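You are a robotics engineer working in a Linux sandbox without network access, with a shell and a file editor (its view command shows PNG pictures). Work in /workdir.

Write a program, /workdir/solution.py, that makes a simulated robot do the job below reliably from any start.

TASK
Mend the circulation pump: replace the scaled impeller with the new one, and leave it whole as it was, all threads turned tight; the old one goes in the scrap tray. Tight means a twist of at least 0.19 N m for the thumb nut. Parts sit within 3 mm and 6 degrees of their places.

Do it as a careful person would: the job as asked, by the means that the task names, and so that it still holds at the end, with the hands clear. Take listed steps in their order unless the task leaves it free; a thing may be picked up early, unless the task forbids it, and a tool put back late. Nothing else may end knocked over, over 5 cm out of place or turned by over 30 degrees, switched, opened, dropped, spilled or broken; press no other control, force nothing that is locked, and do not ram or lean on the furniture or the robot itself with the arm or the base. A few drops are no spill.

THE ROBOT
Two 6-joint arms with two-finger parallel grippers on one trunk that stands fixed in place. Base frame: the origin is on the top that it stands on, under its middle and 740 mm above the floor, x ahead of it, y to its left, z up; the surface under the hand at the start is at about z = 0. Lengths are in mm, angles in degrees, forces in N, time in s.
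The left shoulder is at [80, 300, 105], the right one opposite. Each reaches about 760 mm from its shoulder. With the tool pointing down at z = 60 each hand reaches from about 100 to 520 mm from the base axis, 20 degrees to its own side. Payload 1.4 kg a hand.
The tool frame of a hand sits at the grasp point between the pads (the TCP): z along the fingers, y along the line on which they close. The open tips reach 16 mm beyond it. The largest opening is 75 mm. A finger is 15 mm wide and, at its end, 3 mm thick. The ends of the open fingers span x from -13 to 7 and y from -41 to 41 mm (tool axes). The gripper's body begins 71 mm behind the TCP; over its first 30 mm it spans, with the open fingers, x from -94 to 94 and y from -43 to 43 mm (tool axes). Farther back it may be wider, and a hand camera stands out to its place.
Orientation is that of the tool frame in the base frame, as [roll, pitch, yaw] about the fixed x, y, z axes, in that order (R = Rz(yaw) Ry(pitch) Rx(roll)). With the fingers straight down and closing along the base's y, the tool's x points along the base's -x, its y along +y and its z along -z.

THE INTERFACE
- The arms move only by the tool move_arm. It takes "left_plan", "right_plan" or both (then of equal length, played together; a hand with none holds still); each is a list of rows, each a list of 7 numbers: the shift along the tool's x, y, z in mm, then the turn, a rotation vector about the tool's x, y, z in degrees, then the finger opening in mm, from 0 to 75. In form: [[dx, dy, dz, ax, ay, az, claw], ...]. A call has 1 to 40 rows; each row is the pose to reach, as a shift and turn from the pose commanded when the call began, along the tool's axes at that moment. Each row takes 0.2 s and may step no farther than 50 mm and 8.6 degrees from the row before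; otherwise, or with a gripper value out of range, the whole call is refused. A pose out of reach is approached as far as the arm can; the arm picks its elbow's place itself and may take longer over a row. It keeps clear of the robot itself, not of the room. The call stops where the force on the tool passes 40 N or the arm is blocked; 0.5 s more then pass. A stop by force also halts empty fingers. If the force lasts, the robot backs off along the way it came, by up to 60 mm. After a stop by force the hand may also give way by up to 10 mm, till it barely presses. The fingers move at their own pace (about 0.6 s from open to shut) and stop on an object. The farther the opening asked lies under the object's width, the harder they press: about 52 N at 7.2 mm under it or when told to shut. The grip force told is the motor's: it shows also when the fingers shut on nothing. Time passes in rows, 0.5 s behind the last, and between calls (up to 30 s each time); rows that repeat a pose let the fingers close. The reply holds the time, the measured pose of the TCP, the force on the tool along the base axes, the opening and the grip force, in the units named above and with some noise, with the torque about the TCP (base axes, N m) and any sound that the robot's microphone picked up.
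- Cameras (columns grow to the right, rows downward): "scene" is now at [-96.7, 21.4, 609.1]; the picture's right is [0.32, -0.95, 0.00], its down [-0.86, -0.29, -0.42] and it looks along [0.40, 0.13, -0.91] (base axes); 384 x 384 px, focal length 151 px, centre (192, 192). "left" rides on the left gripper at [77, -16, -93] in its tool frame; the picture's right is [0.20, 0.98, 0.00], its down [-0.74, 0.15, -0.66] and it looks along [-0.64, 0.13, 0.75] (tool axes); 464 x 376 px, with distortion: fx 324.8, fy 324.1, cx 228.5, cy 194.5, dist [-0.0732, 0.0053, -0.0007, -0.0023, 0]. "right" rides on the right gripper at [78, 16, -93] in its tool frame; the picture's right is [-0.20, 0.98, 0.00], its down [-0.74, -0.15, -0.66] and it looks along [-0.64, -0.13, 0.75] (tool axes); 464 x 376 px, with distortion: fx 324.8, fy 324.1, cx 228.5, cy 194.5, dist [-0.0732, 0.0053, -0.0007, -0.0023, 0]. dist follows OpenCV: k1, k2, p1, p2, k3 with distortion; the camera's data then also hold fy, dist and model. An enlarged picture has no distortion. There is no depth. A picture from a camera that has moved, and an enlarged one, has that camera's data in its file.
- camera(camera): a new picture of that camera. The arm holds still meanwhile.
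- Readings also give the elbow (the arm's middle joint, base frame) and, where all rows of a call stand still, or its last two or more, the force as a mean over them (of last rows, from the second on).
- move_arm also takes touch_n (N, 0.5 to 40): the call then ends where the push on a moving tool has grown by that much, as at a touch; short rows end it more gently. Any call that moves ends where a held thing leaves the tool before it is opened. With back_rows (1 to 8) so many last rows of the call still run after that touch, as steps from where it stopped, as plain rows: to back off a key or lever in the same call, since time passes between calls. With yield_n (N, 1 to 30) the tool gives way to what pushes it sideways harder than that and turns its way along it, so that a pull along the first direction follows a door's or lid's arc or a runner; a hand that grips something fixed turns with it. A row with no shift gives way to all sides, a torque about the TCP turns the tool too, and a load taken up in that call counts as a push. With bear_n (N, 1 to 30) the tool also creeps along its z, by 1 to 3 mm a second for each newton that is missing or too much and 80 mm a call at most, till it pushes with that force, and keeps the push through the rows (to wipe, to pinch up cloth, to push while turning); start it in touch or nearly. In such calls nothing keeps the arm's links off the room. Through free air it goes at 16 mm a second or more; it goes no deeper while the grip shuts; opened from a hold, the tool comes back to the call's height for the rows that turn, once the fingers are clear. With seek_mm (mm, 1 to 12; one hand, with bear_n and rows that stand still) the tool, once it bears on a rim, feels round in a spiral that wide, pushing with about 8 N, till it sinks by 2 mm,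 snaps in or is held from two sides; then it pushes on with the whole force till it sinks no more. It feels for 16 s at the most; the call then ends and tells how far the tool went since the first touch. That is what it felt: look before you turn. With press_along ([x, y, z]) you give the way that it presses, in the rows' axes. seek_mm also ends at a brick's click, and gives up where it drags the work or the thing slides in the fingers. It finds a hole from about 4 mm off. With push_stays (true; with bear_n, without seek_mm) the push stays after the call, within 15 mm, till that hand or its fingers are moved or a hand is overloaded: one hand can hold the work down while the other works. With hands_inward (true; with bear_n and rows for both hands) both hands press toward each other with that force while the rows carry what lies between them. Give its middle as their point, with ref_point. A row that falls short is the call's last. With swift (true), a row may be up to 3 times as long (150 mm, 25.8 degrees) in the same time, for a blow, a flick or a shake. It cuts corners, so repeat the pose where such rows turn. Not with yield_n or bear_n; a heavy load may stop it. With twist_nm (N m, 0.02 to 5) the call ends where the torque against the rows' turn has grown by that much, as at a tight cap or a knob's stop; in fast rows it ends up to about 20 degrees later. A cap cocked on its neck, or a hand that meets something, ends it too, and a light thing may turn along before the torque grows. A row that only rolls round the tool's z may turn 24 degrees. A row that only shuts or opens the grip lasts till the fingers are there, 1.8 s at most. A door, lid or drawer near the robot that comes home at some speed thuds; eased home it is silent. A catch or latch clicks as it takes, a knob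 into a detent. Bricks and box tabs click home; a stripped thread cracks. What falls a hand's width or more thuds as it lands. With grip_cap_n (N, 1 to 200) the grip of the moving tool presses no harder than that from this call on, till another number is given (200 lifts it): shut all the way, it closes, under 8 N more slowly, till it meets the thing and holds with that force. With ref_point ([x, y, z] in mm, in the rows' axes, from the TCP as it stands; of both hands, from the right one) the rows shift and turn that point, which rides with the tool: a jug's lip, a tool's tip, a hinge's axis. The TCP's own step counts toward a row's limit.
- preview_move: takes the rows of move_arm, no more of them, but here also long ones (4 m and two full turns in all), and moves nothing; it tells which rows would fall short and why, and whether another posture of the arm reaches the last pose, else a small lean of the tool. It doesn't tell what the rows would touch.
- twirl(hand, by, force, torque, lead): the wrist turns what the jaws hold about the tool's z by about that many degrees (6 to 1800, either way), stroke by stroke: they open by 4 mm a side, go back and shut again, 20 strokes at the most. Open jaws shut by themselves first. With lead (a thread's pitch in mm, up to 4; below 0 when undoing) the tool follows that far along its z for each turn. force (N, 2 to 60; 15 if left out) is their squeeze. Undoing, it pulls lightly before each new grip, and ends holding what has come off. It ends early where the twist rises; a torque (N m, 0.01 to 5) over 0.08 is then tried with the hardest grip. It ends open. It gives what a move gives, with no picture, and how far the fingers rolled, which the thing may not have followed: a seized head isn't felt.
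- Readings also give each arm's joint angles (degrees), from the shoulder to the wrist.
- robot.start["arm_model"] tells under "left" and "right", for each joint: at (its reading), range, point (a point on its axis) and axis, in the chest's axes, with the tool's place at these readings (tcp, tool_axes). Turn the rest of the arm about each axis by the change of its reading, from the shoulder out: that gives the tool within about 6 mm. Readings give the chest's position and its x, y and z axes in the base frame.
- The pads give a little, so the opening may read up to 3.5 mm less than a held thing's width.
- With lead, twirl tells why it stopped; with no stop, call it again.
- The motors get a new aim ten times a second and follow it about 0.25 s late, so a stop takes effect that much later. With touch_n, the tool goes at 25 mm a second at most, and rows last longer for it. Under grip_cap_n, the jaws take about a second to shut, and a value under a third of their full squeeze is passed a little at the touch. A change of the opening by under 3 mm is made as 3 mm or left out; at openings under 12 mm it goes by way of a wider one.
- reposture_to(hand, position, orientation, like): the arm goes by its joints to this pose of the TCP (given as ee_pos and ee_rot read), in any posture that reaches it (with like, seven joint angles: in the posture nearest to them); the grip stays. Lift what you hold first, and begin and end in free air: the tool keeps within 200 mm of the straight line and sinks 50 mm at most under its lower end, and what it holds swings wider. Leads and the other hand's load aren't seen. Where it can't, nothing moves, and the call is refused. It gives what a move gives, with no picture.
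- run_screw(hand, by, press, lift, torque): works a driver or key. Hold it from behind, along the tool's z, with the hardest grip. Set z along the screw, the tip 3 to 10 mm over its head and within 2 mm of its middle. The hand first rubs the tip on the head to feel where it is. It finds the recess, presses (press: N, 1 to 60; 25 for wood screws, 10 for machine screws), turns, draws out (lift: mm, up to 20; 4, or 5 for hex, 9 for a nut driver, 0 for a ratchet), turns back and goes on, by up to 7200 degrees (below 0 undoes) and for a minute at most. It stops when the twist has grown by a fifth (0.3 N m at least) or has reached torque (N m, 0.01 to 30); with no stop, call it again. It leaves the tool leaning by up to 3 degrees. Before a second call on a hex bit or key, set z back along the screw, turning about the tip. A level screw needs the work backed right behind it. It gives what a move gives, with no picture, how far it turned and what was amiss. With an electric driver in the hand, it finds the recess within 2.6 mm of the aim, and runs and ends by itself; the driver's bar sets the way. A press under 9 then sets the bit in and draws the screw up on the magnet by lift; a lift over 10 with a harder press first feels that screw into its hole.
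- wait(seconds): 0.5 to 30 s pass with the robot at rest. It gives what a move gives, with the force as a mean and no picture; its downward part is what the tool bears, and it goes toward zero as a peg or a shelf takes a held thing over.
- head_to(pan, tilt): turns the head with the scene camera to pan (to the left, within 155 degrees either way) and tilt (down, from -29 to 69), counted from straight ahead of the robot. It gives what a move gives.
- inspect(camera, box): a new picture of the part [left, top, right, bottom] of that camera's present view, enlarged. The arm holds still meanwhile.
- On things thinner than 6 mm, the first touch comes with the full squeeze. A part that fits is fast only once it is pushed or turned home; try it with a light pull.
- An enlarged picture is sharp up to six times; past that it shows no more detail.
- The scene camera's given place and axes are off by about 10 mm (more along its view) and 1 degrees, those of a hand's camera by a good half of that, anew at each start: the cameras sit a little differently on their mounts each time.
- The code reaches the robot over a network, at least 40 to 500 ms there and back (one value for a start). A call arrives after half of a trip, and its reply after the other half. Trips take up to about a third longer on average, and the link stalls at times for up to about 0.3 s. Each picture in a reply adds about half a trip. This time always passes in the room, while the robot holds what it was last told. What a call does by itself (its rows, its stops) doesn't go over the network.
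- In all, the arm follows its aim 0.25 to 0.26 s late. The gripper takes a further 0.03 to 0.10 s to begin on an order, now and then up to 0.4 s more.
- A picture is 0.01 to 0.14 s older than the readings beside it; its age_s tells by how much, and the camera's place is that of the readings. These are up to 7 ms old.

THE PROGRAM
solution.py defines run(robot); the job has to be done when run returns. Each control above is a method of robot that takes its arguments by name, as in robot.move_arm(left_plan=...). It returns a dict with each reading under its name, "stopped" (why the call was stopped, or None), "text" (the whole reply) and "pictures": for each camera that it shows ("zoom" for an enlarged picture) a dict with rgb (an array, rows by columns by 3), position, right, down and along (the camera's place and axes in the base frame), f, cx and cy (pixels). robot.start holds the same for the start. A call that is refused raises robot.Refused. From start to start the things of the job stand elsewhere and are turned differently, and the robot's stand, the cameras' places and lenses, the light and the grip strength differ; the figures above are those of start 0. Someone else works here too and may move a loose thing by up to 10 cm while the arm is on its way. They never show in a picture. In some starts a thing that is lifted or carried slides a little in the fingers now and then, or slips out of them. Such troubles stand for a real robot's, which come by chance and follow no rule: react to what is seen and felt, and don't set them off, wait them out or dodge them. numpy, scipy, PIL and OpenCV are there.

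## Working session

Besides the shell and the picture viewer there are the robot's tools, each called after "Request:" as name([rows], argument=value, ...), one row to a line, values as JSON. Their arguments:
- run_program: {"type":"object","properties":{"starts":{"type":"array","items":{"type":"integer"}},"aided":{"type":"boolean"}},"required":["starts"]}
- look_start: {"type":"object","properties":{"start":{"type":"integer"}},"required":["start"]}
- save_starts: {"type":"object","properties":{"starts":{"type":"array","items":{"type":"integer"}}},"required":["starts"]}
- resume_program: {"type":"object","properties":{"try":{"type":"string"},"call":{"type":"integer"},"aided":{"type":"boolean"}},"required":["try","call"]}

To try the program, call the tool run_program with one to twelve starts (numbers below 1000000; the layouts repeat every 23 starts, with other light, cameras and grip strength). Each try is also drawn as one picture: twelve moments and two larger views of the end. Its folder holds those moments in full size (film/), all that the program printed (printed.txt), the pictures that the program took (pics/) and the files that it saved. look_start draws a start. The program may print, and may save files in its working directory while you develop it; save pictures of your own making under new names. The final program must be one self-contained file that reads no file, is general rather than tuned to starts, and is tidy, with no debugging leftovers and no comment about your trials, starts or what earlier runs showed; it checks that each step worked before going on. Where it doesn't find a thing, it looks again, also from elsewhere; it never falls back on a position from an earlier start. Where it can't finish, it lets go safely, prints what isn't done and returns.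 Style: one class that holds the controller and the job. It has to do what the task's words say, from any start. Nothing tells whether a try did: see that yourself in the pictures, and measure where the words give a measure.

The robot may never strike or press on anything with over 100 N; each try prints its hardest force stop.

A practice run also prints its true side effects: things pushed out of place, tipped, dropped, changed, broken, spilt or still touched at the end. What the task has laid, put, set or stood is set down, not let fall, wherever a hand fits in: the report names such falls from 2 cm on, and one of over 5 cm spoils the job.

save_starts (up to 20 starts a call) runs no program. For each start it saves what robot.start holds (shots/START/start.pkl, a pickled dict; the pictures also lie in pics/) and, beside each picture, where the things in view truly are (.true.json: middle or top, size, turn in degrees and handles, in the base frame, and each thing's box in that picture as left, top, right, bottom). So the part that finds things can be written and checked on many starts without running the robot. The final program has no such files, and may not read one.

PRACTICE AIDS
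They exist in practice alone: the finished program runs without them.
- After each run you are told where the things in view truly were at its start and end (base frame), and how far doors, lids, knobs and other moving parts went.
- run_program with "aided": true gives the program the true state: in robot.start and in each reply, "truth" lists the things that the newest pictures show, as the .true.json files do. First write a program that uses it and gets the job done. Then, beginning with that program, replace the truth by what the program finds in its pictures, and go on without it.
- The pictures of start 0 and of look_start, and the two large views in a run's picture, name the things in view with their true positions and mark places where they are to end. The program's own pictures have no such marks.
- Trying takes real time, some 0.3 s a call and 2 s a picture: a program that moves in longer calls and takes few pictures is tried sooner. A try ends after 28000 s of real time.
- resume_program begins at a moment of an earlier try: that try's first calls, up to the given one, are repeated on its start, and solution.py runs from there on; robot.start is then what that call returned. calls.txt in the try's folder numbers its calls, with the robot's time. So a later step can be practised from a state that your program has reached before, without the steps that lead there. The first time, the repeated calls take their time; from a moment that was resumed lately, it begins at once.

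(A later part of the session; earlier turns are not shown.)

View /workdir/dev/m.png

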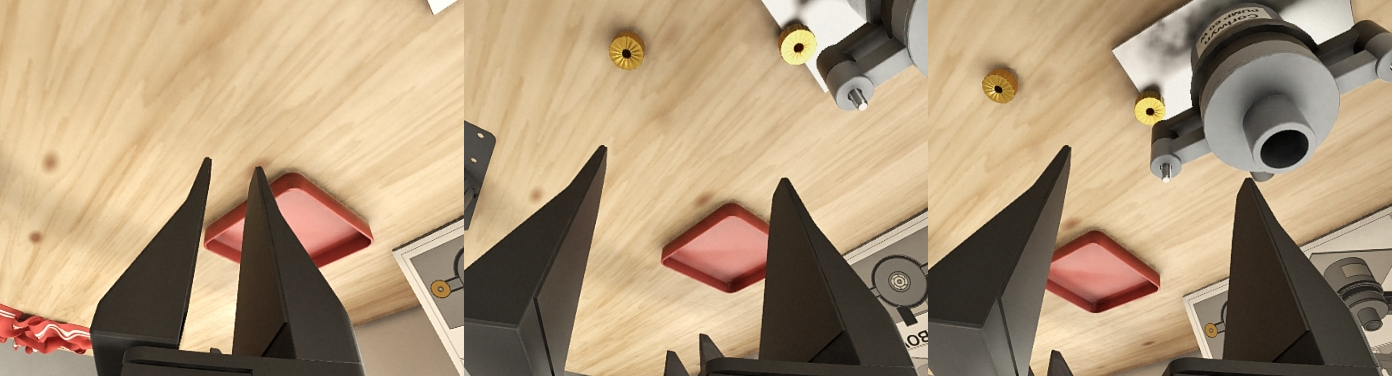

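```bash
cd /workdir; ls; ls dev; wc -l dev/p*.py
```

```text
dev
pics
runs
shots
solution.py
start0
CT9.npy
V.npy
a.txt
all.py
an.py
b.txt
ba1.py
ba2.py
base0.py
build.py
ck.py
col.pkl
core.py
dbg.py
e1.py
e10.py
e11.py
e12.py
e13.py
e2.py
e3.py
e4.py
e5.py
e6.py
e7.py
e8.py
e9.py
ed.py
err1.py
ev.py
fing.py
fz.py
hs.py
ins.py
kfit.py
kin.py
lay.py
lay2.py
lg.py
m.png
m2.png
mv.py
ov.py
p1.py
p2.py
p3.py
p4.py
p5.py
p6.py
p7.py
sv.py
t1.py
t10.py
t11.py
t12.py
t13.py
t14.py
t2.py
t3.py
t4.py
t5.py
t6.py
t7.py
t8.py
t9.py
tl.py
tr.sh
v1
v2
v3
vis.py
x0.py
y0.py
  371 dev/p1.py
  241 dev/p2.py
   52 dev/p3.py
  252 dev/p4.py
  130 dev/p5.py
  220 dev/p6.py
  139 dev/p7.py
 1405 total
```

```bash
cd /workdir/dev; cat p1.py
```

```text
"""Replaces the circulation pump's impeller with the left arm.

Everything is located by fitting outlines to pictures: roughly with the scene camera, then closely with the
hand camera. Lengths are in mm, angles in degrees, and poses are 4 x 4 matrices.
"""
from functools import partial
from itertools import chain, product
from types import SimpleNamespace

import cv2
import numpy as np
from scipy.optimize import least_squares
from scipy.spatial.transform import Rotation

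inv = np.linalg.inv
norm = np.linalg.norm


def rot(v):
    """Rotation matrix of a rotation vector."""
    return cv2.Rodrigues(np.radians(np.asarray(v, float)))[0]


def frame(p=(0, 0, 0), R=None):
    T = np.eye(4)
    T[:3, 3] = p
    if R is not None:
        T[:3, :3] = R
    return T


def turn(x=0, y=0, z=0):
    return frame(R=rot([x, y, z]))


def up(z):
    return frame((0, 0, z))


def pose_of(x):
    """Pose from a shift and a rotation vector."""
    return frame(x[:3], rot(x[3:6]))


def vec_of(T):
    """Shift and rotation vector of a pose."""
    return np.r_[T[:3, 3], np.degrees(Rotation.from_matrix(T[:3, :3]).as_rotvec())]


def apply(T, P):
    return np.asarray(P, float) @ T[:3, :3].T + T[:3, 3]


def wrap(a, period=360):
    return (a + period / 2) % period - period / 2


def yaw_of(T):
    return np.degrees(np.arctan2(-T[0, 1], T[1, 1]))


def slope_of(T):
    return np.degrees(np.arccos(np.clip(T[2, 2], -1, 1)))


def upright(T, z):
    """The level pose at height z with the place and yaw of T."""
    return frame((T[0, 3], T[1, 3], z)) @ turn(z=yaw_of(T))


def tube(x, y, r_in, r_out, z0, z1, edges=""):
    """Edges that show: o and i the outer and inner one on top, b and h those below, s the sides."""
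    return ("tube", x, y, r_in, r_out, z0, z1, edges)


def box(x0, x1, y0, y1, z0, z1, edges=""):
    """Edges that show: x and y the top ones along these axes."""
    return ("box", x0, x1, y0, y1, z0, z1, edges)


def walls(tray):
    """The four walls of a tray."""
    _, x0, x1, y0, y1, _, top, _ = tray[0]
    return [box(x0, x0 + 5, y0, y1, 0, top), box(x1 - 5, x1, y0, y1, 0, top),
            box(x0, x1, y0, y0 + 5, 0, top), box(x0, x1, y1 - 5, y1, 0, top)]


def moved(shape, x, z):
    """A shape, shifted along x and z."""
    return [(kind, a + x, b + x * (kind == "box"), c, d, z0 + z, z1 + z, edges)
            for kind, a, b, c, d, z0, z1, edges in shape]


def span(shape, pose):
    """The heights of the lowest and the highest point of a shape's tubes."""
    heights = [apply(pose, (x, y, z))[2] + side * r * np.hypot(*pose[2, :2])
               for kind, x, y, _, r, z0, z1, _ in shape if kind == "tube" for z in (z0, z1) for side in (-1, 1)]
    return min(heights), max(heights)


DOWN = frame(R=np.diag([-1.0, 1.0, -1.0]))
PAD = np.array([-1.0, 0.0, 10.0])
FINGER = np.array([[-37.06, 1.39, -20.86], [-7.4, -0.04, 14.83], [4.68, 0.25, 15.85],
                   [5.65, 2.69, 15.78], [5.78, 7.48, -11.83], [5.91, 13.21, -25.86]])
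STIFFNESS = np.array([95.0, 95.0, 95.0, 11.0, 11.0, 11.0])
HAND_LEVELS = np.array([15.8, 8, 0, -12, -26, -40, -50])
SPINS = np.array([0] + [side * spin for spin in range(15, 106, 15) for side in (1, -1)])
SEEK = [(0, 0), (-1.7, 0), (1.7, 0), (0, 1.5), (0, -1.5), (-3.4, 0), (3.4, 0)]
LEANS = (-31, 37)
BENCH = (330, 220)
CELL = 2.0
RAY = np.r_[0:12:0.8, 12:40:2, 40:130:3]

STUD = 68.0
THREAD, PITCH = 6.0, 1.0
TIGHT, NUT_GRIP = 0.3, 36.0
NUT = [tube(0, 0, 3.08, 12.6, 4.5, 16, "oisb"), tube(0, 0, 3.08, 7.5, 0, 4.5, "bh")]
RING = [tube(0, 0, 12.7, 29, 0, 17, "ois")]
IMPELLER = [tube(0, 0, 3.2, 8.08, 9, 28, "ois"), tube(0, 0, 0, 20.8, 0, 8, "b")]
COVER = [tube(0, 0, 11.8, 16.05, 18.9, 47, "ois"), tube(0, 0, 12, 37.85, 0, 18.9, "o"),
         box(-60, -30, -8.4, 8.4, 0, 9.7, "x"), box(30, 60, -8.4, 8.4, 0, 9.7, "x"),
         tube(-STUD, 0, 3.66, 9.86, 0, 19, "ois"), tube(STUD, 0, 3.66, 9.86, 0, 19, "ois")]
BODY = [box(-84.4, 84.4, -54.5, 54.5, 0, 6, "xy"), tube(0, 0, 0, 36, 4, 66), tube(0, 0, 35, 42.8, 60, 67, "o"),
        tube(0, 0, 30.5, 37.9, 66, 82, "oi"), tube(0, 0, 23.1, 31.5, 66, 78.7, "i"), tube(0, 0, 0, 3, 66, 89.5, "os"),
        box(-60, -36, -8, 8, 64, 72.8, "x"), box(36, 60, -8, 8, 64, 72.8, "x"),
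        tube(-STUD, 0, 0, 9.85, 64, 82, "os"), tube(-STUD, 0, 0, 2.65, 82, 113, "os"),
        tube(STUD, 0, 0, 9.85, 64, 82, "os"), tube(STUD, 0, 0, 2.65, 82, 113, "os"),
        box(10, 30, 30, 66, 60, 80), box(-30, -10, -66, -30, 60, 80)]
PUMP_TOP = BODY[:1] + moved(COVER, 0, 82) + moved(NUT, STUD, 101) + moved(NUT, -STUD, 101)
SCRAP_TRAY = [box(-70, 70, -70, 70, 23, 25, "xy")]
PARTS_TRAY = [box(-125, 125, -155, 155, 10, 12, "xy")]
TRAY_FLOOR = 4.0
LEAFLET = [box(-215, 215, 0.577 * z - 107, 96, 0, z) for z in range(22, 270, 22)]
LEAFLET_LINES = [box(left, 200, 0.577 * z - 94, 0.577 * z - 93.9, z - 1, z, "x")
                 for left, z in ((-200, 2), (-200, 9), (58, 93.5), (-200, 124), (-200, 237), (-200, 263))]

# Colours as log(red / green) and log(blue / green), with their tolerances.
GREY, WHITE = np.array([-0.02, 0.03, 0.12, 0.12]), np.array([0.0, -0.04, 0.1, 0.1])
GOLD, YELLOW = np.array([0.18, -0.72, 0.18, 0.25]), np.array([0.12, -0.58, 0.12, 0.15])
RED, BLUE = np.array([0.58, -0.06, 0.2, 0.15]), np.array([-0.45, 0.55, 0.3, 0.3])
BROWN, PAPER = np.array([0.22, -0.36, 0.12, 0.15]), np.array([0.0, -0.04, 0.15, 0.1])


def new_part(name, shape, colour, grip, fingers, seat, entry, x=0.0, keeps_yaw=False, force=8.0):
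    """grip is the pads' height on it; fingers its width and the openings that clear it and squeeze it.

    seat and entry are the heights of its underside at home and where it meets its guide; force is the most
    that it takes to push it home. place is "pump" (rise over its seat), "hand", "bench" or "scrap" (at pose).
    """
    width, gape, squeeze = fingers
    return SimpleNamespace(name=name, shape=shape, colour=colour, grip=grip, width=width, gape=gape, squeeze=squeeze,
                           seat=seat, entry=entry, x=x, keeps_yaw=keeps_yaw, force=force, place="pump", rise=0.0, pose=None,
                           height=max(solid[6] for solid in shape), thread=THREAD * (shape is NUT), blur=2.0 if shape is RING else 3.5)


class Job:
    def __init__(self, robot):
        self.robot = robot
        self.state = robot.start
        model = robot.start["arm_model"]["left"]
        chest = np.array(robot.start["chest position"])
        joints = [0, 1, 3, 4, 5, 6]
        self.q_at = np.array(model["at"])[joints]
        self.limits = np.array(model["range"])[joints]
        self.points = np.array(model["point"])[joints] + chest
        axes = np.array(model["axis"])[joints]
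        self.axes = axes / norm(axes, axis=1)[:, None]
        self.home = frame(model["tcp"] + chest, Rotation.from_matrix(np.array(model["tool_axes"]).T).as_matrix())
        self.base = self.points[0, :2]
        self.offsets, self.doubt = np.zeros(6), 9.0
        self.command = self.reading()
        self.opening = 75.0
        self.mount = inv(self.camera_pose(robot.start["pictures"]["left"])) @ self.reading()
        self.nuts = [new_part("thumb nut", NUT, GOLD, 9.5, (24.7, 40, 20), 101, 113, x) for x in (STUD, -STUD)]
        self.cover = new_part("cover", COVER, GREY, 34, (31, 56, 24), 82, 113, keeps_yaw=True)
        self.ring = new_part("guide ring", RING, BLUE, 12, (56.7, 75, 53), 79, 82, keeps_yaw=True)
        self.old, self.new = (new_part(name, IMPELLER, colour, 22, (14.8, 36, 8), 68, 89.5, force=32)
                              for name, colour in (("old impeller", BROWN), ("new impeller", WHITE)))
        self.new.place = "bench"
        self.parts = [*self.nuts, self.cover, self.ring, self.old, self.new]
        self.pump = self.scrap_tray = self.parts_tray = self.leaflet = None
        self.held = self.grasp = self.first_grasp = None
        self.booked, self.blocked = [], []

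    # ---- kinematics

    def fk(self, q, jacobian=False):
        T = np.eye(4)
        lines = []
        for point, axis, angle in zip(self.points, self.axes, q - self.q_at):
            lines.append((apply(T, point), T[:3, :3] @ axis))
            R = rot(axis * angle)
            T = T @ frame(point - R @ point, R)
        T = T @ self.home
        if not jacobian:
            return T
        at, along = np.array(lines).transpose(1, 0, 2)
        return T, np.vstack([np.radians(np.cross(along, T[:3, 3] - at)).T, along.T])

    def ik(self, T, q):
        """Joint angles for a pose, and whether they were found."""
        q = q.copy()
        for _ in range(25):
            F, J = self.fk(q, True)
            error = np.r_[T[:3, 3] - F[:3, 3], np.degrees(cv2.Rodrigues(T[:3, :3] @ F[:3, :3].T)[0][:, 0])]
            if np.abs(error).max() < 0.01:
                return q, True
            step = np.linalg.solve(J.T @ J + 1e-4 * np.eye(6), J.T @ error)
            q += step * min(1, 20 / np.abs(step).max())
        return q, False

    def joints(self):
        return np.array(self.state["left_joint angles"])[[0, 1, 3, 4, 5, 6]]

    def reading(self, hand="left"):
        R = Rotation.from_euler("xyz", self.state[hand + "_ee_rot"], degrees=True).as_matrix()
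        return frame(self.state[hand + "_ee_pos"], R)

    def drift(self, offsets):
        """The readings are right at the hand's first place. This is the shift that the offsets would cause there."""
        return frame((self.fk(self.q_at + offsets) - self.home)[:3, 3] * [1, 1, 0])

    def corrected(self, q, read, offsets):
        return inv(self.drift(offsets)) @ self.fk(q + offsets) @ inv(self.fk(q)) @ read

    def motors(self, T, q):
        """The joint readings at a true pose, searched for from those given, and whether they were found."""
        q, found = self.ik(self.drift(self.offsets) @ T, q + self.offsets)
        return q - self.offsets, found

    def tool(self):
        """Where the tool truly is."""
        return self.corrected(self.joints(), self.reading(), self.offsets)

    def azimuth(self, p):
        return np.degrees(np.arctan2(p[1] - self.base[1], p[0] - self.base[0]))

    def radius(self, p):
        return norm(p[:2] - self.base)

    def polar(self, radius, azimuth, z=0):
        a = np.radians(azimuth)
        return np.r_[self.base + radius * np.array([np.cos(a), np.sin(a)]), z]

    def hand_pose(self, p, spin=0, tilt=0):
        """Pads at p, spun about the vertical and tilted about the closing axis."""
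        return frame(p) @ turn(z=self.azimuth(p) + spin) @ turn(y=-tilt) @ DOWN @ frame(-PAD)

    def posture(self, T):
        """True joint angles for a pose, and the least distance of them or their readings from a limit."""
        azimuth = self.azimuth(T[:3, 3])
        q, found = self.ik(T, np.array([-azimuth, 15, 90, 70, 90, wrap(yaw_of(T) - azimuth)]))
        motors, found = self.motors(T, q - self.offsets) if found else (q, False)
        angles = np.array([q - self.doubt, q + self.doubt, motors])
        margin = min((angles - self.limits[:, 0]).min(), (self.limits[:, 1] - angles).min(), angles[:, 2].min() - 20)
        return q, margin if found else -99.0

    def reachable(self, T, margin=3.0):
        return self.posture(T)[1] > margin

    def raised(self, T, z):
        """The pose over T with the pads at height z, leaning outward as far as the reach needs."""
        p = apply(T, PAD)
        outward = turn(z=self.azimuth(p))
        for height in np.r_[z:p[2]:-15]:
            for lean in range(0, 52, 3):
                U = frame((p[0], p[1], height)) @ outward @ turn(y=-lean) @ inv(outward) @ frame(-p) @ T
                if self.reachable(U, 1.5):
                    return U
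        return T

    def hovering(self, radius, azimuth, z, spin=0):
        return self.raised(self.hand_pose(self.polar(radius, azimuth, 20), spin), z)

    def loaded(self, T, push):
        """The pose to aim at so that the soft arm stands at T while it pushes down with that force."""
        q = self.posture(T)[0]
        levers = np.degrees(self.fk(q, True)[1][2]) / 1000
        return self.fk(q - np.degrees(levers * push / STIFFNESS))

    # ---- motion

    def call(self, name, **arguments):
        reply = getattr(self.robot, name)(**arguments)
        if "left_ee_pos" in reply:
            self.state = reply
        return reply

    def aim_for(self, motors, slack=0.3):
        """The pose to command for joint readings."""
        return self.fk(np.clip(motors, self.limits[:, 0] + slack, self.limits[:, 1] - slack))

    def row(self, aim, opening):
        return [*map(float, vec_of(inv(self.command) @ aim)), float(opening)]

    def spares_body(self, T):
        """Whether the arm can come down to a pose without getting close to the robot itself."""
        T = frame(-8 * rot([0, 0, self.azimuth(T[:3, 3])])[:, 0]) @ T
        over, at = (self.motors(U, self.posture(U)[0])[0] for U in (self.raised(T, 150), T))
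        rows = [self.row(self.aim_for(q), self.opening) for q in (*np.linspace(self.joints(), over, 6)[1:], at)]
        return f"{len(rows)} (row" not in self.call("preview_move", left_plan=rows)["text"]

    def follow(self, steps, hold=1, slack=0.3, **options):
        """Plays true poses as rows; a number among them is a row that sets the fingers.

        From a row that falls short it goes on farther from the joints' limits. Returns why it stopped early, if it did.
        """
        q, aim, plan = self.joints(), self.command, []
        for k, step in enumerate(steps):
            aims = [aim]
            if np.isscalar(step):
                self.opening = step
            else:
                q = self.motors(step, q)[0]
                aims = self.line(aim, self.aim_for(q, slack), *((120, 25) if options.get("swift") else (45, 8)))
            plan += [(aim, self.opening, k) for aim in aims]
            aim = aims[-1]
        plan += plan[-1:] * hold
        while plan:
            part, plan = plan[:40], plan[40:]
            reply = self.call("move_arm", left_plan=[self.row(aim, opening) for aim, opening, _ in part], **options)
            if reply["stopped"] or any("out of reach" in key for key in reply):
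                self.command = self.reading()
                if reply["stopped"] or slack > 4:
                    return reply["stopped"] or "out of reach"
                _, self.opening, k = min(part, key=lambda entry: norm(self.row(entry[0], 0)))
                return self.follow(steps[k:], hold, slack + 2, **options)
            self.command = part[-1][0]
        return None

    @staticmethod
    def line(A, B, step=25.0, swing=6.0):
        x = vec_of(inv(A) @ B)
        n = int(max(1, np.ceil(norm(x[:3]) / step), np.ceil(norm(x[3:]) / swing)))
        return [A @ pose_of(x * k / n) for k in range(1, n + 1)]

    def arc(self, A, B, step=35.0):
        """Poses from A to B along which all joints turn evenly."""
        a, b = self.posture(A)[0], self.posture(B)[0]
        path = [self.fk(q) for q in np.linspace(a, b, 13)]
        moves = np.array([vec_of(inv(S) @ T) for S, T in zip(path, path[1:])])
        n = 12 * max(norm(moves[:, :3], axis=1).max() / step, norm(moves[:, 3:], axis=1).max() / 7.5)
        return [self.fk(q) for q in np.linspace(a, b, int(n) + 2)[1:]]

    def go(self, T, step=25.0, **options):
        return self.follow(self.line(self.tool(), T, step), **options)

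    def travel(self, T, height):
        """Goes to a pose up, across with the pads at that height, and down. It draws in to pass the leaflet."""
        A = self.tool()
        B, C = self.raised(A, height), self.raised(T, height)
        stops = [A, B, C, T]
        if self.leaflet is not None and not all(self.hand_clear(U, self.opening) for U in self.arc(B, C)[1:-2]):
            stops[2:2] = [self.hovering(260, self.azimuth(U[:3, 3]), height) for U in (B, C)]
        path = [pose for S, E in zip(stops, stops[1:]) if S is not E for pose in self.arc(S, E)]
        return self.follow(path) or self.trim(T, 4)

    def settle(self, T, within=0.6, limit=8.0):
        return self.go(T, 10) or self.trim(T, within, limit)

    def trim(self, T, within, limit=20.0):
        """Works off what friction or an earlier stop has left between the tool and its pose, up to a limit."""
        for _ in range(3):
            miss = vec_of(inv(self.tool()) @ T)
            if (norm(miss[:3]) < within and norm(miss[3:]) < 0.45 + 0.15 * within) or norm(miss[:3]) > limit:
                break
            self.command = self.command @ pose_of(-(0.6 if norm(miss[:3]) < 3 else 0.85) * miss)
            if stopped := self.follow([T]):
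                return stopped
        return None
```

```bash
cd /workdir/dev; cat p2.py p3.py
```

```text
    # ---- pictures

    @staticmethod
    def camera_pose(picture):
        axes = np.array([picture["right"], picture["down"], picture["along"]]).T
        return frame(picture["position"], Rotation.from_matrix(axes).as_matrix())

    @staticmethod
    def project(picture, X):
        z = np.maximum(X[..., 2], 1.0)
        x, y = X[..., 0] / z, X[..., 1] / z
        if "dist" in picture:
            k1, k2, p1, p2, k3 = picture["dist"]
            r2 = np.minimum(x * x + y * y, 3)
            g = 1 + r2 * (k1 + r2 * (k2 + r2 * k3))
            x, y = x * g + 2 * p1 * x * y + p2 * (r2 + 2 * x * x), y * g + p1 * (r2 + 2 * y * y) + 2 * p2 * x * y
        return np.stack([picture["f"] * x + picture["cx"] - 0.5, picture.get("fy", picture["f"]) * y + picture["cy"] - 0.5], -1)

    def snap(self):
        """A picture of the hand camera, with the camera's true pose."""
        picture = self.call("camera", camera="left")["pictures"]["left"]
        far = [[5.9, 30, -66], [5.9, 0, -70], [-70, 1.4, -58]]
        outline = np.vstack([FINGER, far]) + [0, self.state["left_gripper_width"] / 2, 0]
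        hidden = np.zeros(picture["rgb"].shape[:2], np.uint8)
        for side in (-1, 1):
            for corners in ([0, 1, 2, 3, 4, 7, 8], [4, 5, 6, 7, 8]):
                uv = self.project(picture, apply(self.mount, outline[corners] * [1, side, 1]))
                cv2.fillConvexPoly(hidden, cv2.convexHull(np.round(uv).astype(np.int32)), 1)
        hidden = cv2.dilate(hidden, np.ones((7, 7), np.uint8)) > 0
        return self.prepare(dict(picture, pose=self.tool() @ inv(self.mount)), hidden)

    def overview(self):
        """The bench in the scene camera, joined from enlarged tiles."""
        whole = self.call("camera", camera="scene")["pictures"]["scene"]
        pose = self.camera_pose(whole)
        bench = [(x, y, z) for x, y in ((60, -250), (0, 620), (520, -300), (600, 600)) for z in (0, 100)]
        uv = self.project(whole, apply(inv(pose), bench))
        size, tile, zoom = len(whole["rgb"]), 96, 4
        counts = np.minimum(np.ceil(np.ptp(uv, axis=0) / tile - 0.25), size // tile).astype(int)
        corner = np.clip((uv.min(0) + uv.max(0) - counts * tile) / 2, 0, size - counts * tile).astype(int)
        rows = []
        for top in corner[1] + tile * np.arange(counts[1]):
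            boxes = [[int(left), int(top), int(left + tile), int(top + tile)]
                     for left in corner[0] + tile * np.arange(counts[0])]
            tiles = [self.call("inspect", camera="scene", box=b)["pictures"]["zoom"]["rgb"] for b in boxes]
            rows.append(np.hstack([cv2.resize(t, (tile * zoom, tile * zoom)) for t in tiles]))
        return self.prepare(dict(rgb=np.vstack(rows), pose=pose, f=whole["f"] * zoom,
                                 cx=(whole["cx"] - corner[0]) * zoom, cy=(whole["cy"] - corner[1]) * zoom))

    def prepare(self, picture, hidden=None):
        image = cv2.GaussianBlur(np.sqrt(picture["rgb"].astype(np.float32) + 10) * 16, (0, 0), 0.7)
        hidden = np.zeros(image.shape[:2], bool) if hidden is None else hidden
        return dict(picture, image=image, hidden=hidden, slant=self.slant(image, hidden))

    @staticmethod
    def slant(image, hidden, blur=1.2):
        """At each pixel the cosine and sine of twice the edge's direction, fading where there is no edge."""
        soft = cv2.GaussianBlur(image, (0, 0), blur)
        gx, gy = cv2.Sobel(soft, -1, 1, 0) / 8, cv2.Sobel(soft, -1, 0, 1) / 8
        xx, xy, yy = (gx * gx).sum(2), (gx * gy).sum(2), (gy * gy).sum(2)
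        return (np.stack([xx - yy, 2 * xy]) / (xx + yy + 16) * ~hidden).astype(np.float32)

    # ---- outline fitting

    @staticmethod
    def outline(shape, eye, step):
        """Points and tangents of a shape's marked edges."""
        points, tangents = [], []

        def add_line(a, b, step):
            a, b = np.array(a, float), np.array(b, float)
            n = max(3, int(norm(b - a) / step))
            points.append(a + (np.arange(n)[:, None] + 0.5) / n * (b - a))
            tangents.append(np.tile((b - a) / norm(b - a), (n, 1)))

        for kind, a, b, c, d, z0, z1, edges in shape:
            if kind == "box":
                if "x" in edges:
                    for y in (c, d):
                        add_line((a, y, z1), (b, y, z1), step * (2 if z1 < 10 else 1))
                if "y" in edges:
                    for x in (a, b):
                        add_line((x, c, z1), (x, d, z1), step * (2 if z1 < 10 else 1))
                continue
            for mark, r, z in (("o", d, z1), ("i", c, z1), ("b", d, z0), ("h", c, z0)):
                if mark in edges:
                    t = np.linspace(0, 2 * np.pi, max(20, int(2 * np.pi * r / step)), endpoint=False)
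                    points.append(np.c_[a + r * np.cos(t), b + r * np.sin(t), 0 * t + z])
                    tangents.append(np.c_[-np.sin(t), np.cos(t), 0 * t])
            if "s" in edges:
                toward = np.arctan2(eye[1] - b, eye[0] - a)
                spread = np.arccos(min(1, d / max(1e-6, np.hypot(eye[0] - a, eye[1] - b))))
                for t in (toward - spread, toward + spread):
                    x, y = a + d * np.cos(t), b + d * np.sin(t)
                    add_line((x, y, z0), (x, y, z1), step)
        return np.vstack(points), np.vstack(tangents)

    @staticmethod
    def inside(shape, P, margin):
        x, y, z = P[..., 0], P[..., 1], P[..., 2]
        hit = np.zeros(x.shape, bool)
        for kind, a, b, c, d, z0, z1, _ in shape:
            level = (z > z0 + min(margin, 0)) & (z < z1 - margin)
            if kind == "box":
                hit |= level & (x > a + margin) & (x < b - margin) & (y > c + margin) & (y < d - margin)
            else:
                r2 = (x - a) ** 2 + (y - b) ** 2
                hit |= level & (r2 < (d - margin) ** 2) & (r2 >= (max(0, c + margin) ** 2 if c else 0))
        return hit

    def on_picture(self, picture, pose, P, tangents):
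        """Pixels and edge normals of model points, and which of them are in view."""
        X = apply(pose, P)
        uv = self.project(picture, X)
        t = self.project(picture, apply(pose, P + 0.2 * tangents)) - uv
        t /= norm(t, axis=1)[:, None] + 1e-9
        h, w = picture["hidden"].shape
        seen = (uv > 3).all(1) & (uv < [w - 4, h - 4]).all(1) & (X[:, 2] > 20) & (norm(X[:, :2], axis=1) < 1.6 * X[:, 2])
        seen[seen] = ~picture["hidden"][uv[seen, 1].astype(int), uv[seen, 0].astype(int)]
        return uv, np.c_[t[:, 1], -t[:, 0]], seen

    def visible(self, picture, shape, pose, others=(), step=2.0):
        """Edge points of a shape that the camera sees, with their pixels and normals."""
        eye = inv(pose)[:3, 3]
        P, tangents = self.outline(shape, eye, step)
        uv, normals, seen = self.on_picture(picture, pose, P, tangents)
        rays = eye - P[seen]
        rays = P[seen][:, None] + (rays / norm(rays, axis=1)[:, None])[:, None] * RAY[:, None]
        covered = self.inside(shape, rays, 0.3).any(1)
        for other, its_pose in others:
            covered |= self.inside(other, apply(inv(its_pose) @ pose, rays[:, 3:]), -0.7).any(1)
        seen[seen] = ~covered
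        return P[seen], uv[seen], normals[seen]

    @staticmethod
    def edge_search(picture, uv, normals, reach):
        """Nearest clear edge along each normal: its pixel and its weight."""
        s = np.arange(-reach - 1, reach + 1.01, 0.5)
        along = np.c_[-normals[:, 1], normals[:, 0]]
        profile = 0
        for k in (-1.3, 0, 1.3):
            q = (uv[:, None] + normals[:, None] * s[:, None] + k * along[:, None]).astype(np.float32)
            profile = profile + cv2.remap(picture["image"], q[..., 0], q[..., 1], cv2.INTER_LINEAR, borderMode=cv2.BORDER_REPLICATE) / 3
        g = norm(profile[:, 4:] - profile[:, :-4], axis=2) / 2
        s = s[3:-3]
        before, here, after = g[:, :-2], g[:, 1:-1], g[:, 2:]
        merit = np.where((here >= before) & (here > after), np.sqrt(np.minimum(here, 25)) * np.exp(-(s / reach) ** 2), 0)
        at = np.arange(len(uv)), merit.argmax(1)
        shift = s[at[1]] + 0.25 * (before[at] - after[at]) / np.minimum(before[at] - 2 * here[at] + after[at], -1e-6)
        weight = np.clip((here[at] - 1.5) / 6, 0, 1) * (merit[at] > 0)
        return uv + normals * np.clip(shift, -reach, reach)[:, None], weight

    @staticmethod
    def slide(picture, uv, normals, reach):
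        """How well the edges agree with the picture, for every shift within reach."""
        slant = np.pad(picture["slant"], ((0, 0), (reach, reach), (reach, reach)))
        size = 2 * reach + 1
        score = np.zeros((size, size), np.float32)
        for (u, v), (nx, ny) in zip(np.round(uv).astype(int), normals.astype(np.float32)):
            score += slant[0, v:v + size, u:u + size] * (nx * nx - ny * ny) + slant[1, v:v + size, u:u + size] * (2 * nx * ny)
        return score / max(1, len(uv))

    def refine(self, picture, sample, prior, spread, start=None, reaches=(6, 4, 3, 2, 2)):
        """Fits a pose to the edges. sample(pose) gives points, pixels and normals.

        prior is the expected pose and spread its uncertainty along and about its own axes.
        Returns the pose, the share of points that lie on an edge, and the pose's uncertainty.
        """
        x = np.zeros(6) if start is None else vec_of(inv(prior) @ start)
        stiffness = np.asarray(spread, float) ** -2
        for reach in reaches:
            P, uv, normals = sample(prior @ pose_of(x))
            if len(P) < 12:
                return prior, 0.0, np.asarray(spread, float)
            found, weight = self.edge_search(picture, uv, normals, reach)

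            def misses(x):
                return ((self.project(picture, apply(prior @ pose_of(x), P)) - found) * normals).sum(1)

            for _ in range(3):
                r = misses(x)
                J = np.stack([(misses(x + 1e-3 * e) - r) / 1e-3 for e in np.eye(6)], 1)
                w = weight / (1 + (4 * r / reach) ** 2) ** 1.5 / 0.6 ** 2
                H = J.T @ (J * w[:, None]) + np.diag(stiffness)
                x = x - np.linalg.solve(H, J.T @ (w * r) + x * stiffness)
        share = np.mean((np.abs(misses(x)) < 0.8) & (weight > 0.15))
        return prior @ pose_of(x), share, np.sqrt(np.diag(inv(H)))

    def locate(self, picture, shape, pose, centre, spread, others=(), reach=0, depths=(0,), yaws=(0,), keep=3):
        """Pose of a shape in the camera's frame, searched for around the expected one."""
        centre = frame(centre)

        def sample(T, step=2.0):
            P, uv, normals = self.visible(picture, shape, T @ inv(centre), others, step)
            return P - centre[:3, 3], uv, normals

        prior = pose @ centre
        starts = []
        for depth in depths if reach else ():
            for yaw in yaws:
                T = frame(prior[:3, 3] / norm(prior[:3, 3]) * depth) @ prior @ turn(z=yaw)
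                P, uv, normals = sample(T, 3.0)
                if len(P) >= 12:
                    score = self.slide(picture, uv, normals, reach)
                    v, u = np.unravel_index(score.argmax(), score.shape)
                    starts.append((score.max(), frame(np.array([u - reach, v - reach, 0]) * T[2, 3] / picture["f"]) @ T))
        starts = [T for _, T in sorted(starts, key=lambda s: -s[0])[:keep]] or [prior]
        T, share, doubt = max((self.refine(picture, sample, prior, spread, T) for T in starts), key=lambda fit: fit[1])
        return T @ inv(centre), share, doubt

    def finger_edges(self, width):
        points, tangents = [], []
        for side in (-1, 1):
            for k, count in enumerate((20, 8, 2, 14, 20)):
                if k < 2 and side < 0 and width < 45:
                    continue
                edge = FINGER[k + 1] - FINGER[k]
                u = np.linspace(0.1, 0.9, count) if count > 2 else np.array([0.35, 0.6])
                points.append((FINGER[k] + u[:, None] * edge + [0, width / 2, 0]) * [1, side, 1])
                tangents.append(np.tile(edge / norm(edge) * [1, side, 1], (count, 1)))
        return np.vstack(points), np.vstack(tangents)

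    def fit_mount(self, picture, width):
        """The tool's pose in the camera's frame, from the outline of the empty fingers."""
        picture = self.prepare(picture)
        P, tangents = self.finger_edges(width)

        def sample(T):
            uv, normals, seen = self.on_picture(picture, T, P, tangents)
            return P[seen], uv[seen], normals[seen]

        told = inv(self.camera_pose(picture)) @ self.reading()
        starts = []
        for depth in range(-32, 33, 4):
            T = frame([0, 0, depth]) @ told
            score = self.slide(picture, *sample(T)[1:], 40)
            v, u = np.unravel_index(score.argmax(), score.shape)
            starts.append((score.max(), frame(np.array([u - 40, v - 40, 0]) * T[2, 3] / picture["f"]) @ T))
        starts.sort(key=lambda s: -s[0])
        return max((self.refine(picture, sample, told, [12, 12, 12, 0.6, 0.6, 0.6], T) for _, T in starts[:3]), key=lambda fit: fit[1])

    # ---- searching

    def top_view(self, picture, grid, z):
        """Edge slants and colours of a picture, laid onto a grid of places at height z."""
        X = apply(inv(picture["pose"]), np.dstack([grid, np.full(grid.shape[:2], z)]))
        uv = self.project(picture, X).astype(np.float32)
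        unseen = cv2.remap(picture["hidden"].astype(np.uint8), uv, None, cv2.INTER_NEAREST, borderValue=1) > 0
        unseen |= norm(X[..., :2], axis=2) > 1.6 * X[..., 2]
        blur = 0.4 * CELL * picture["f"] / np.median(X[~unseen, 2]) if not unseen.all() else 1
        image = cv2.remap(cv2.GaussianBlur(picture["image"], (0, 0), blur), uv, None, cv2.INTER_LINEAR,
                          borderMode=cv2.BORDER_REPLICATE)
        return self.slant(image, unseen, 0.6), np.where(unseen[..., None], 9, self.chroma(image))

    @staticmethod
    def chroma(image):
        return 2 * np.log(image[..., ::2] / image[..., 1:2])

    @staticmethod
    def likeness(chroma, colour):
        return np.exp(-0.5 * (((chroma - colour[:2]) / colour[2:]) ** 2).sum(-1))

    def scan(self, picture, shape, colour, z, centre, reach, yaws=(0,), count=4):
        """The upright poses at height z, within reach of a centre, that suit edges and colour best."""
        P, tangents = self.outline(shape, np.array([1.0, 0, 1e3]), 5.0 if len(yaws) > 1 else 2.5)
        level = np.abs(tangents[:, 2]) < 0.5
        P, tangents = P[level], tangents[level]
        rim, half = int(norm(P[:, :2], axis=1).max() / CELL) + 2, int(reach / CELL)
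        steps, size = CELL * np.arange(-half - rim, half + rim + 1), 2 * half + 1
        grid = np.dstack(np.meshgrid(steps + centre[0], steps + centre[1]))
        views = {}
        for height in np.unique(P[:, 2].round(1)):
            slant, chroma = self.top_view(picture, grid, z + height)
            views[height] = slant, self.likeness(chroma, colour).astype(np.float32)
        scores = []
        for yaw in yaws:
            edges, tint = np.zeros((2, size, size), np.float32)
            for (x, y, height), (tx, ty, _) in zip(apply(turn(z=yaw), P), apply(turn(z=yaw), tangents)):
                slant, likeness = views[height.round(1)]
                u, v = round(x / CELL) + rim, round(y / CELL) + rim
                edges += slant[0, v:v + size, u:u + size] * float(ty * ty - tx * tx)
                edges -= slant[1, v:v + size, u:u + size] * float(2 * tx * ty)
                u, v = round(0.8 * x / CELL) + rim, round(0.8 * y / CELL) + rim
                tint += likeness[v:v + size, u:u + size]
            scores.append((edges / len(P) + 0.1) * np.sqrt(tint / len(P)))
        best, which = np.max(scores, 0), np.argmax(scores, 0)
        found = []
        for _ in range(count):
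            v, u = np.unravel_index(best.argmax(), best.shape)
            found.append((float(best[v, u]), frame((*grid[v + rim, u + rim], z)) @ turn(z=yaws[which[v, u]])))
            cv2.circle(best, (int(u), int(v)), max(4, rim // 2), -1.0, -1)
        return found
```

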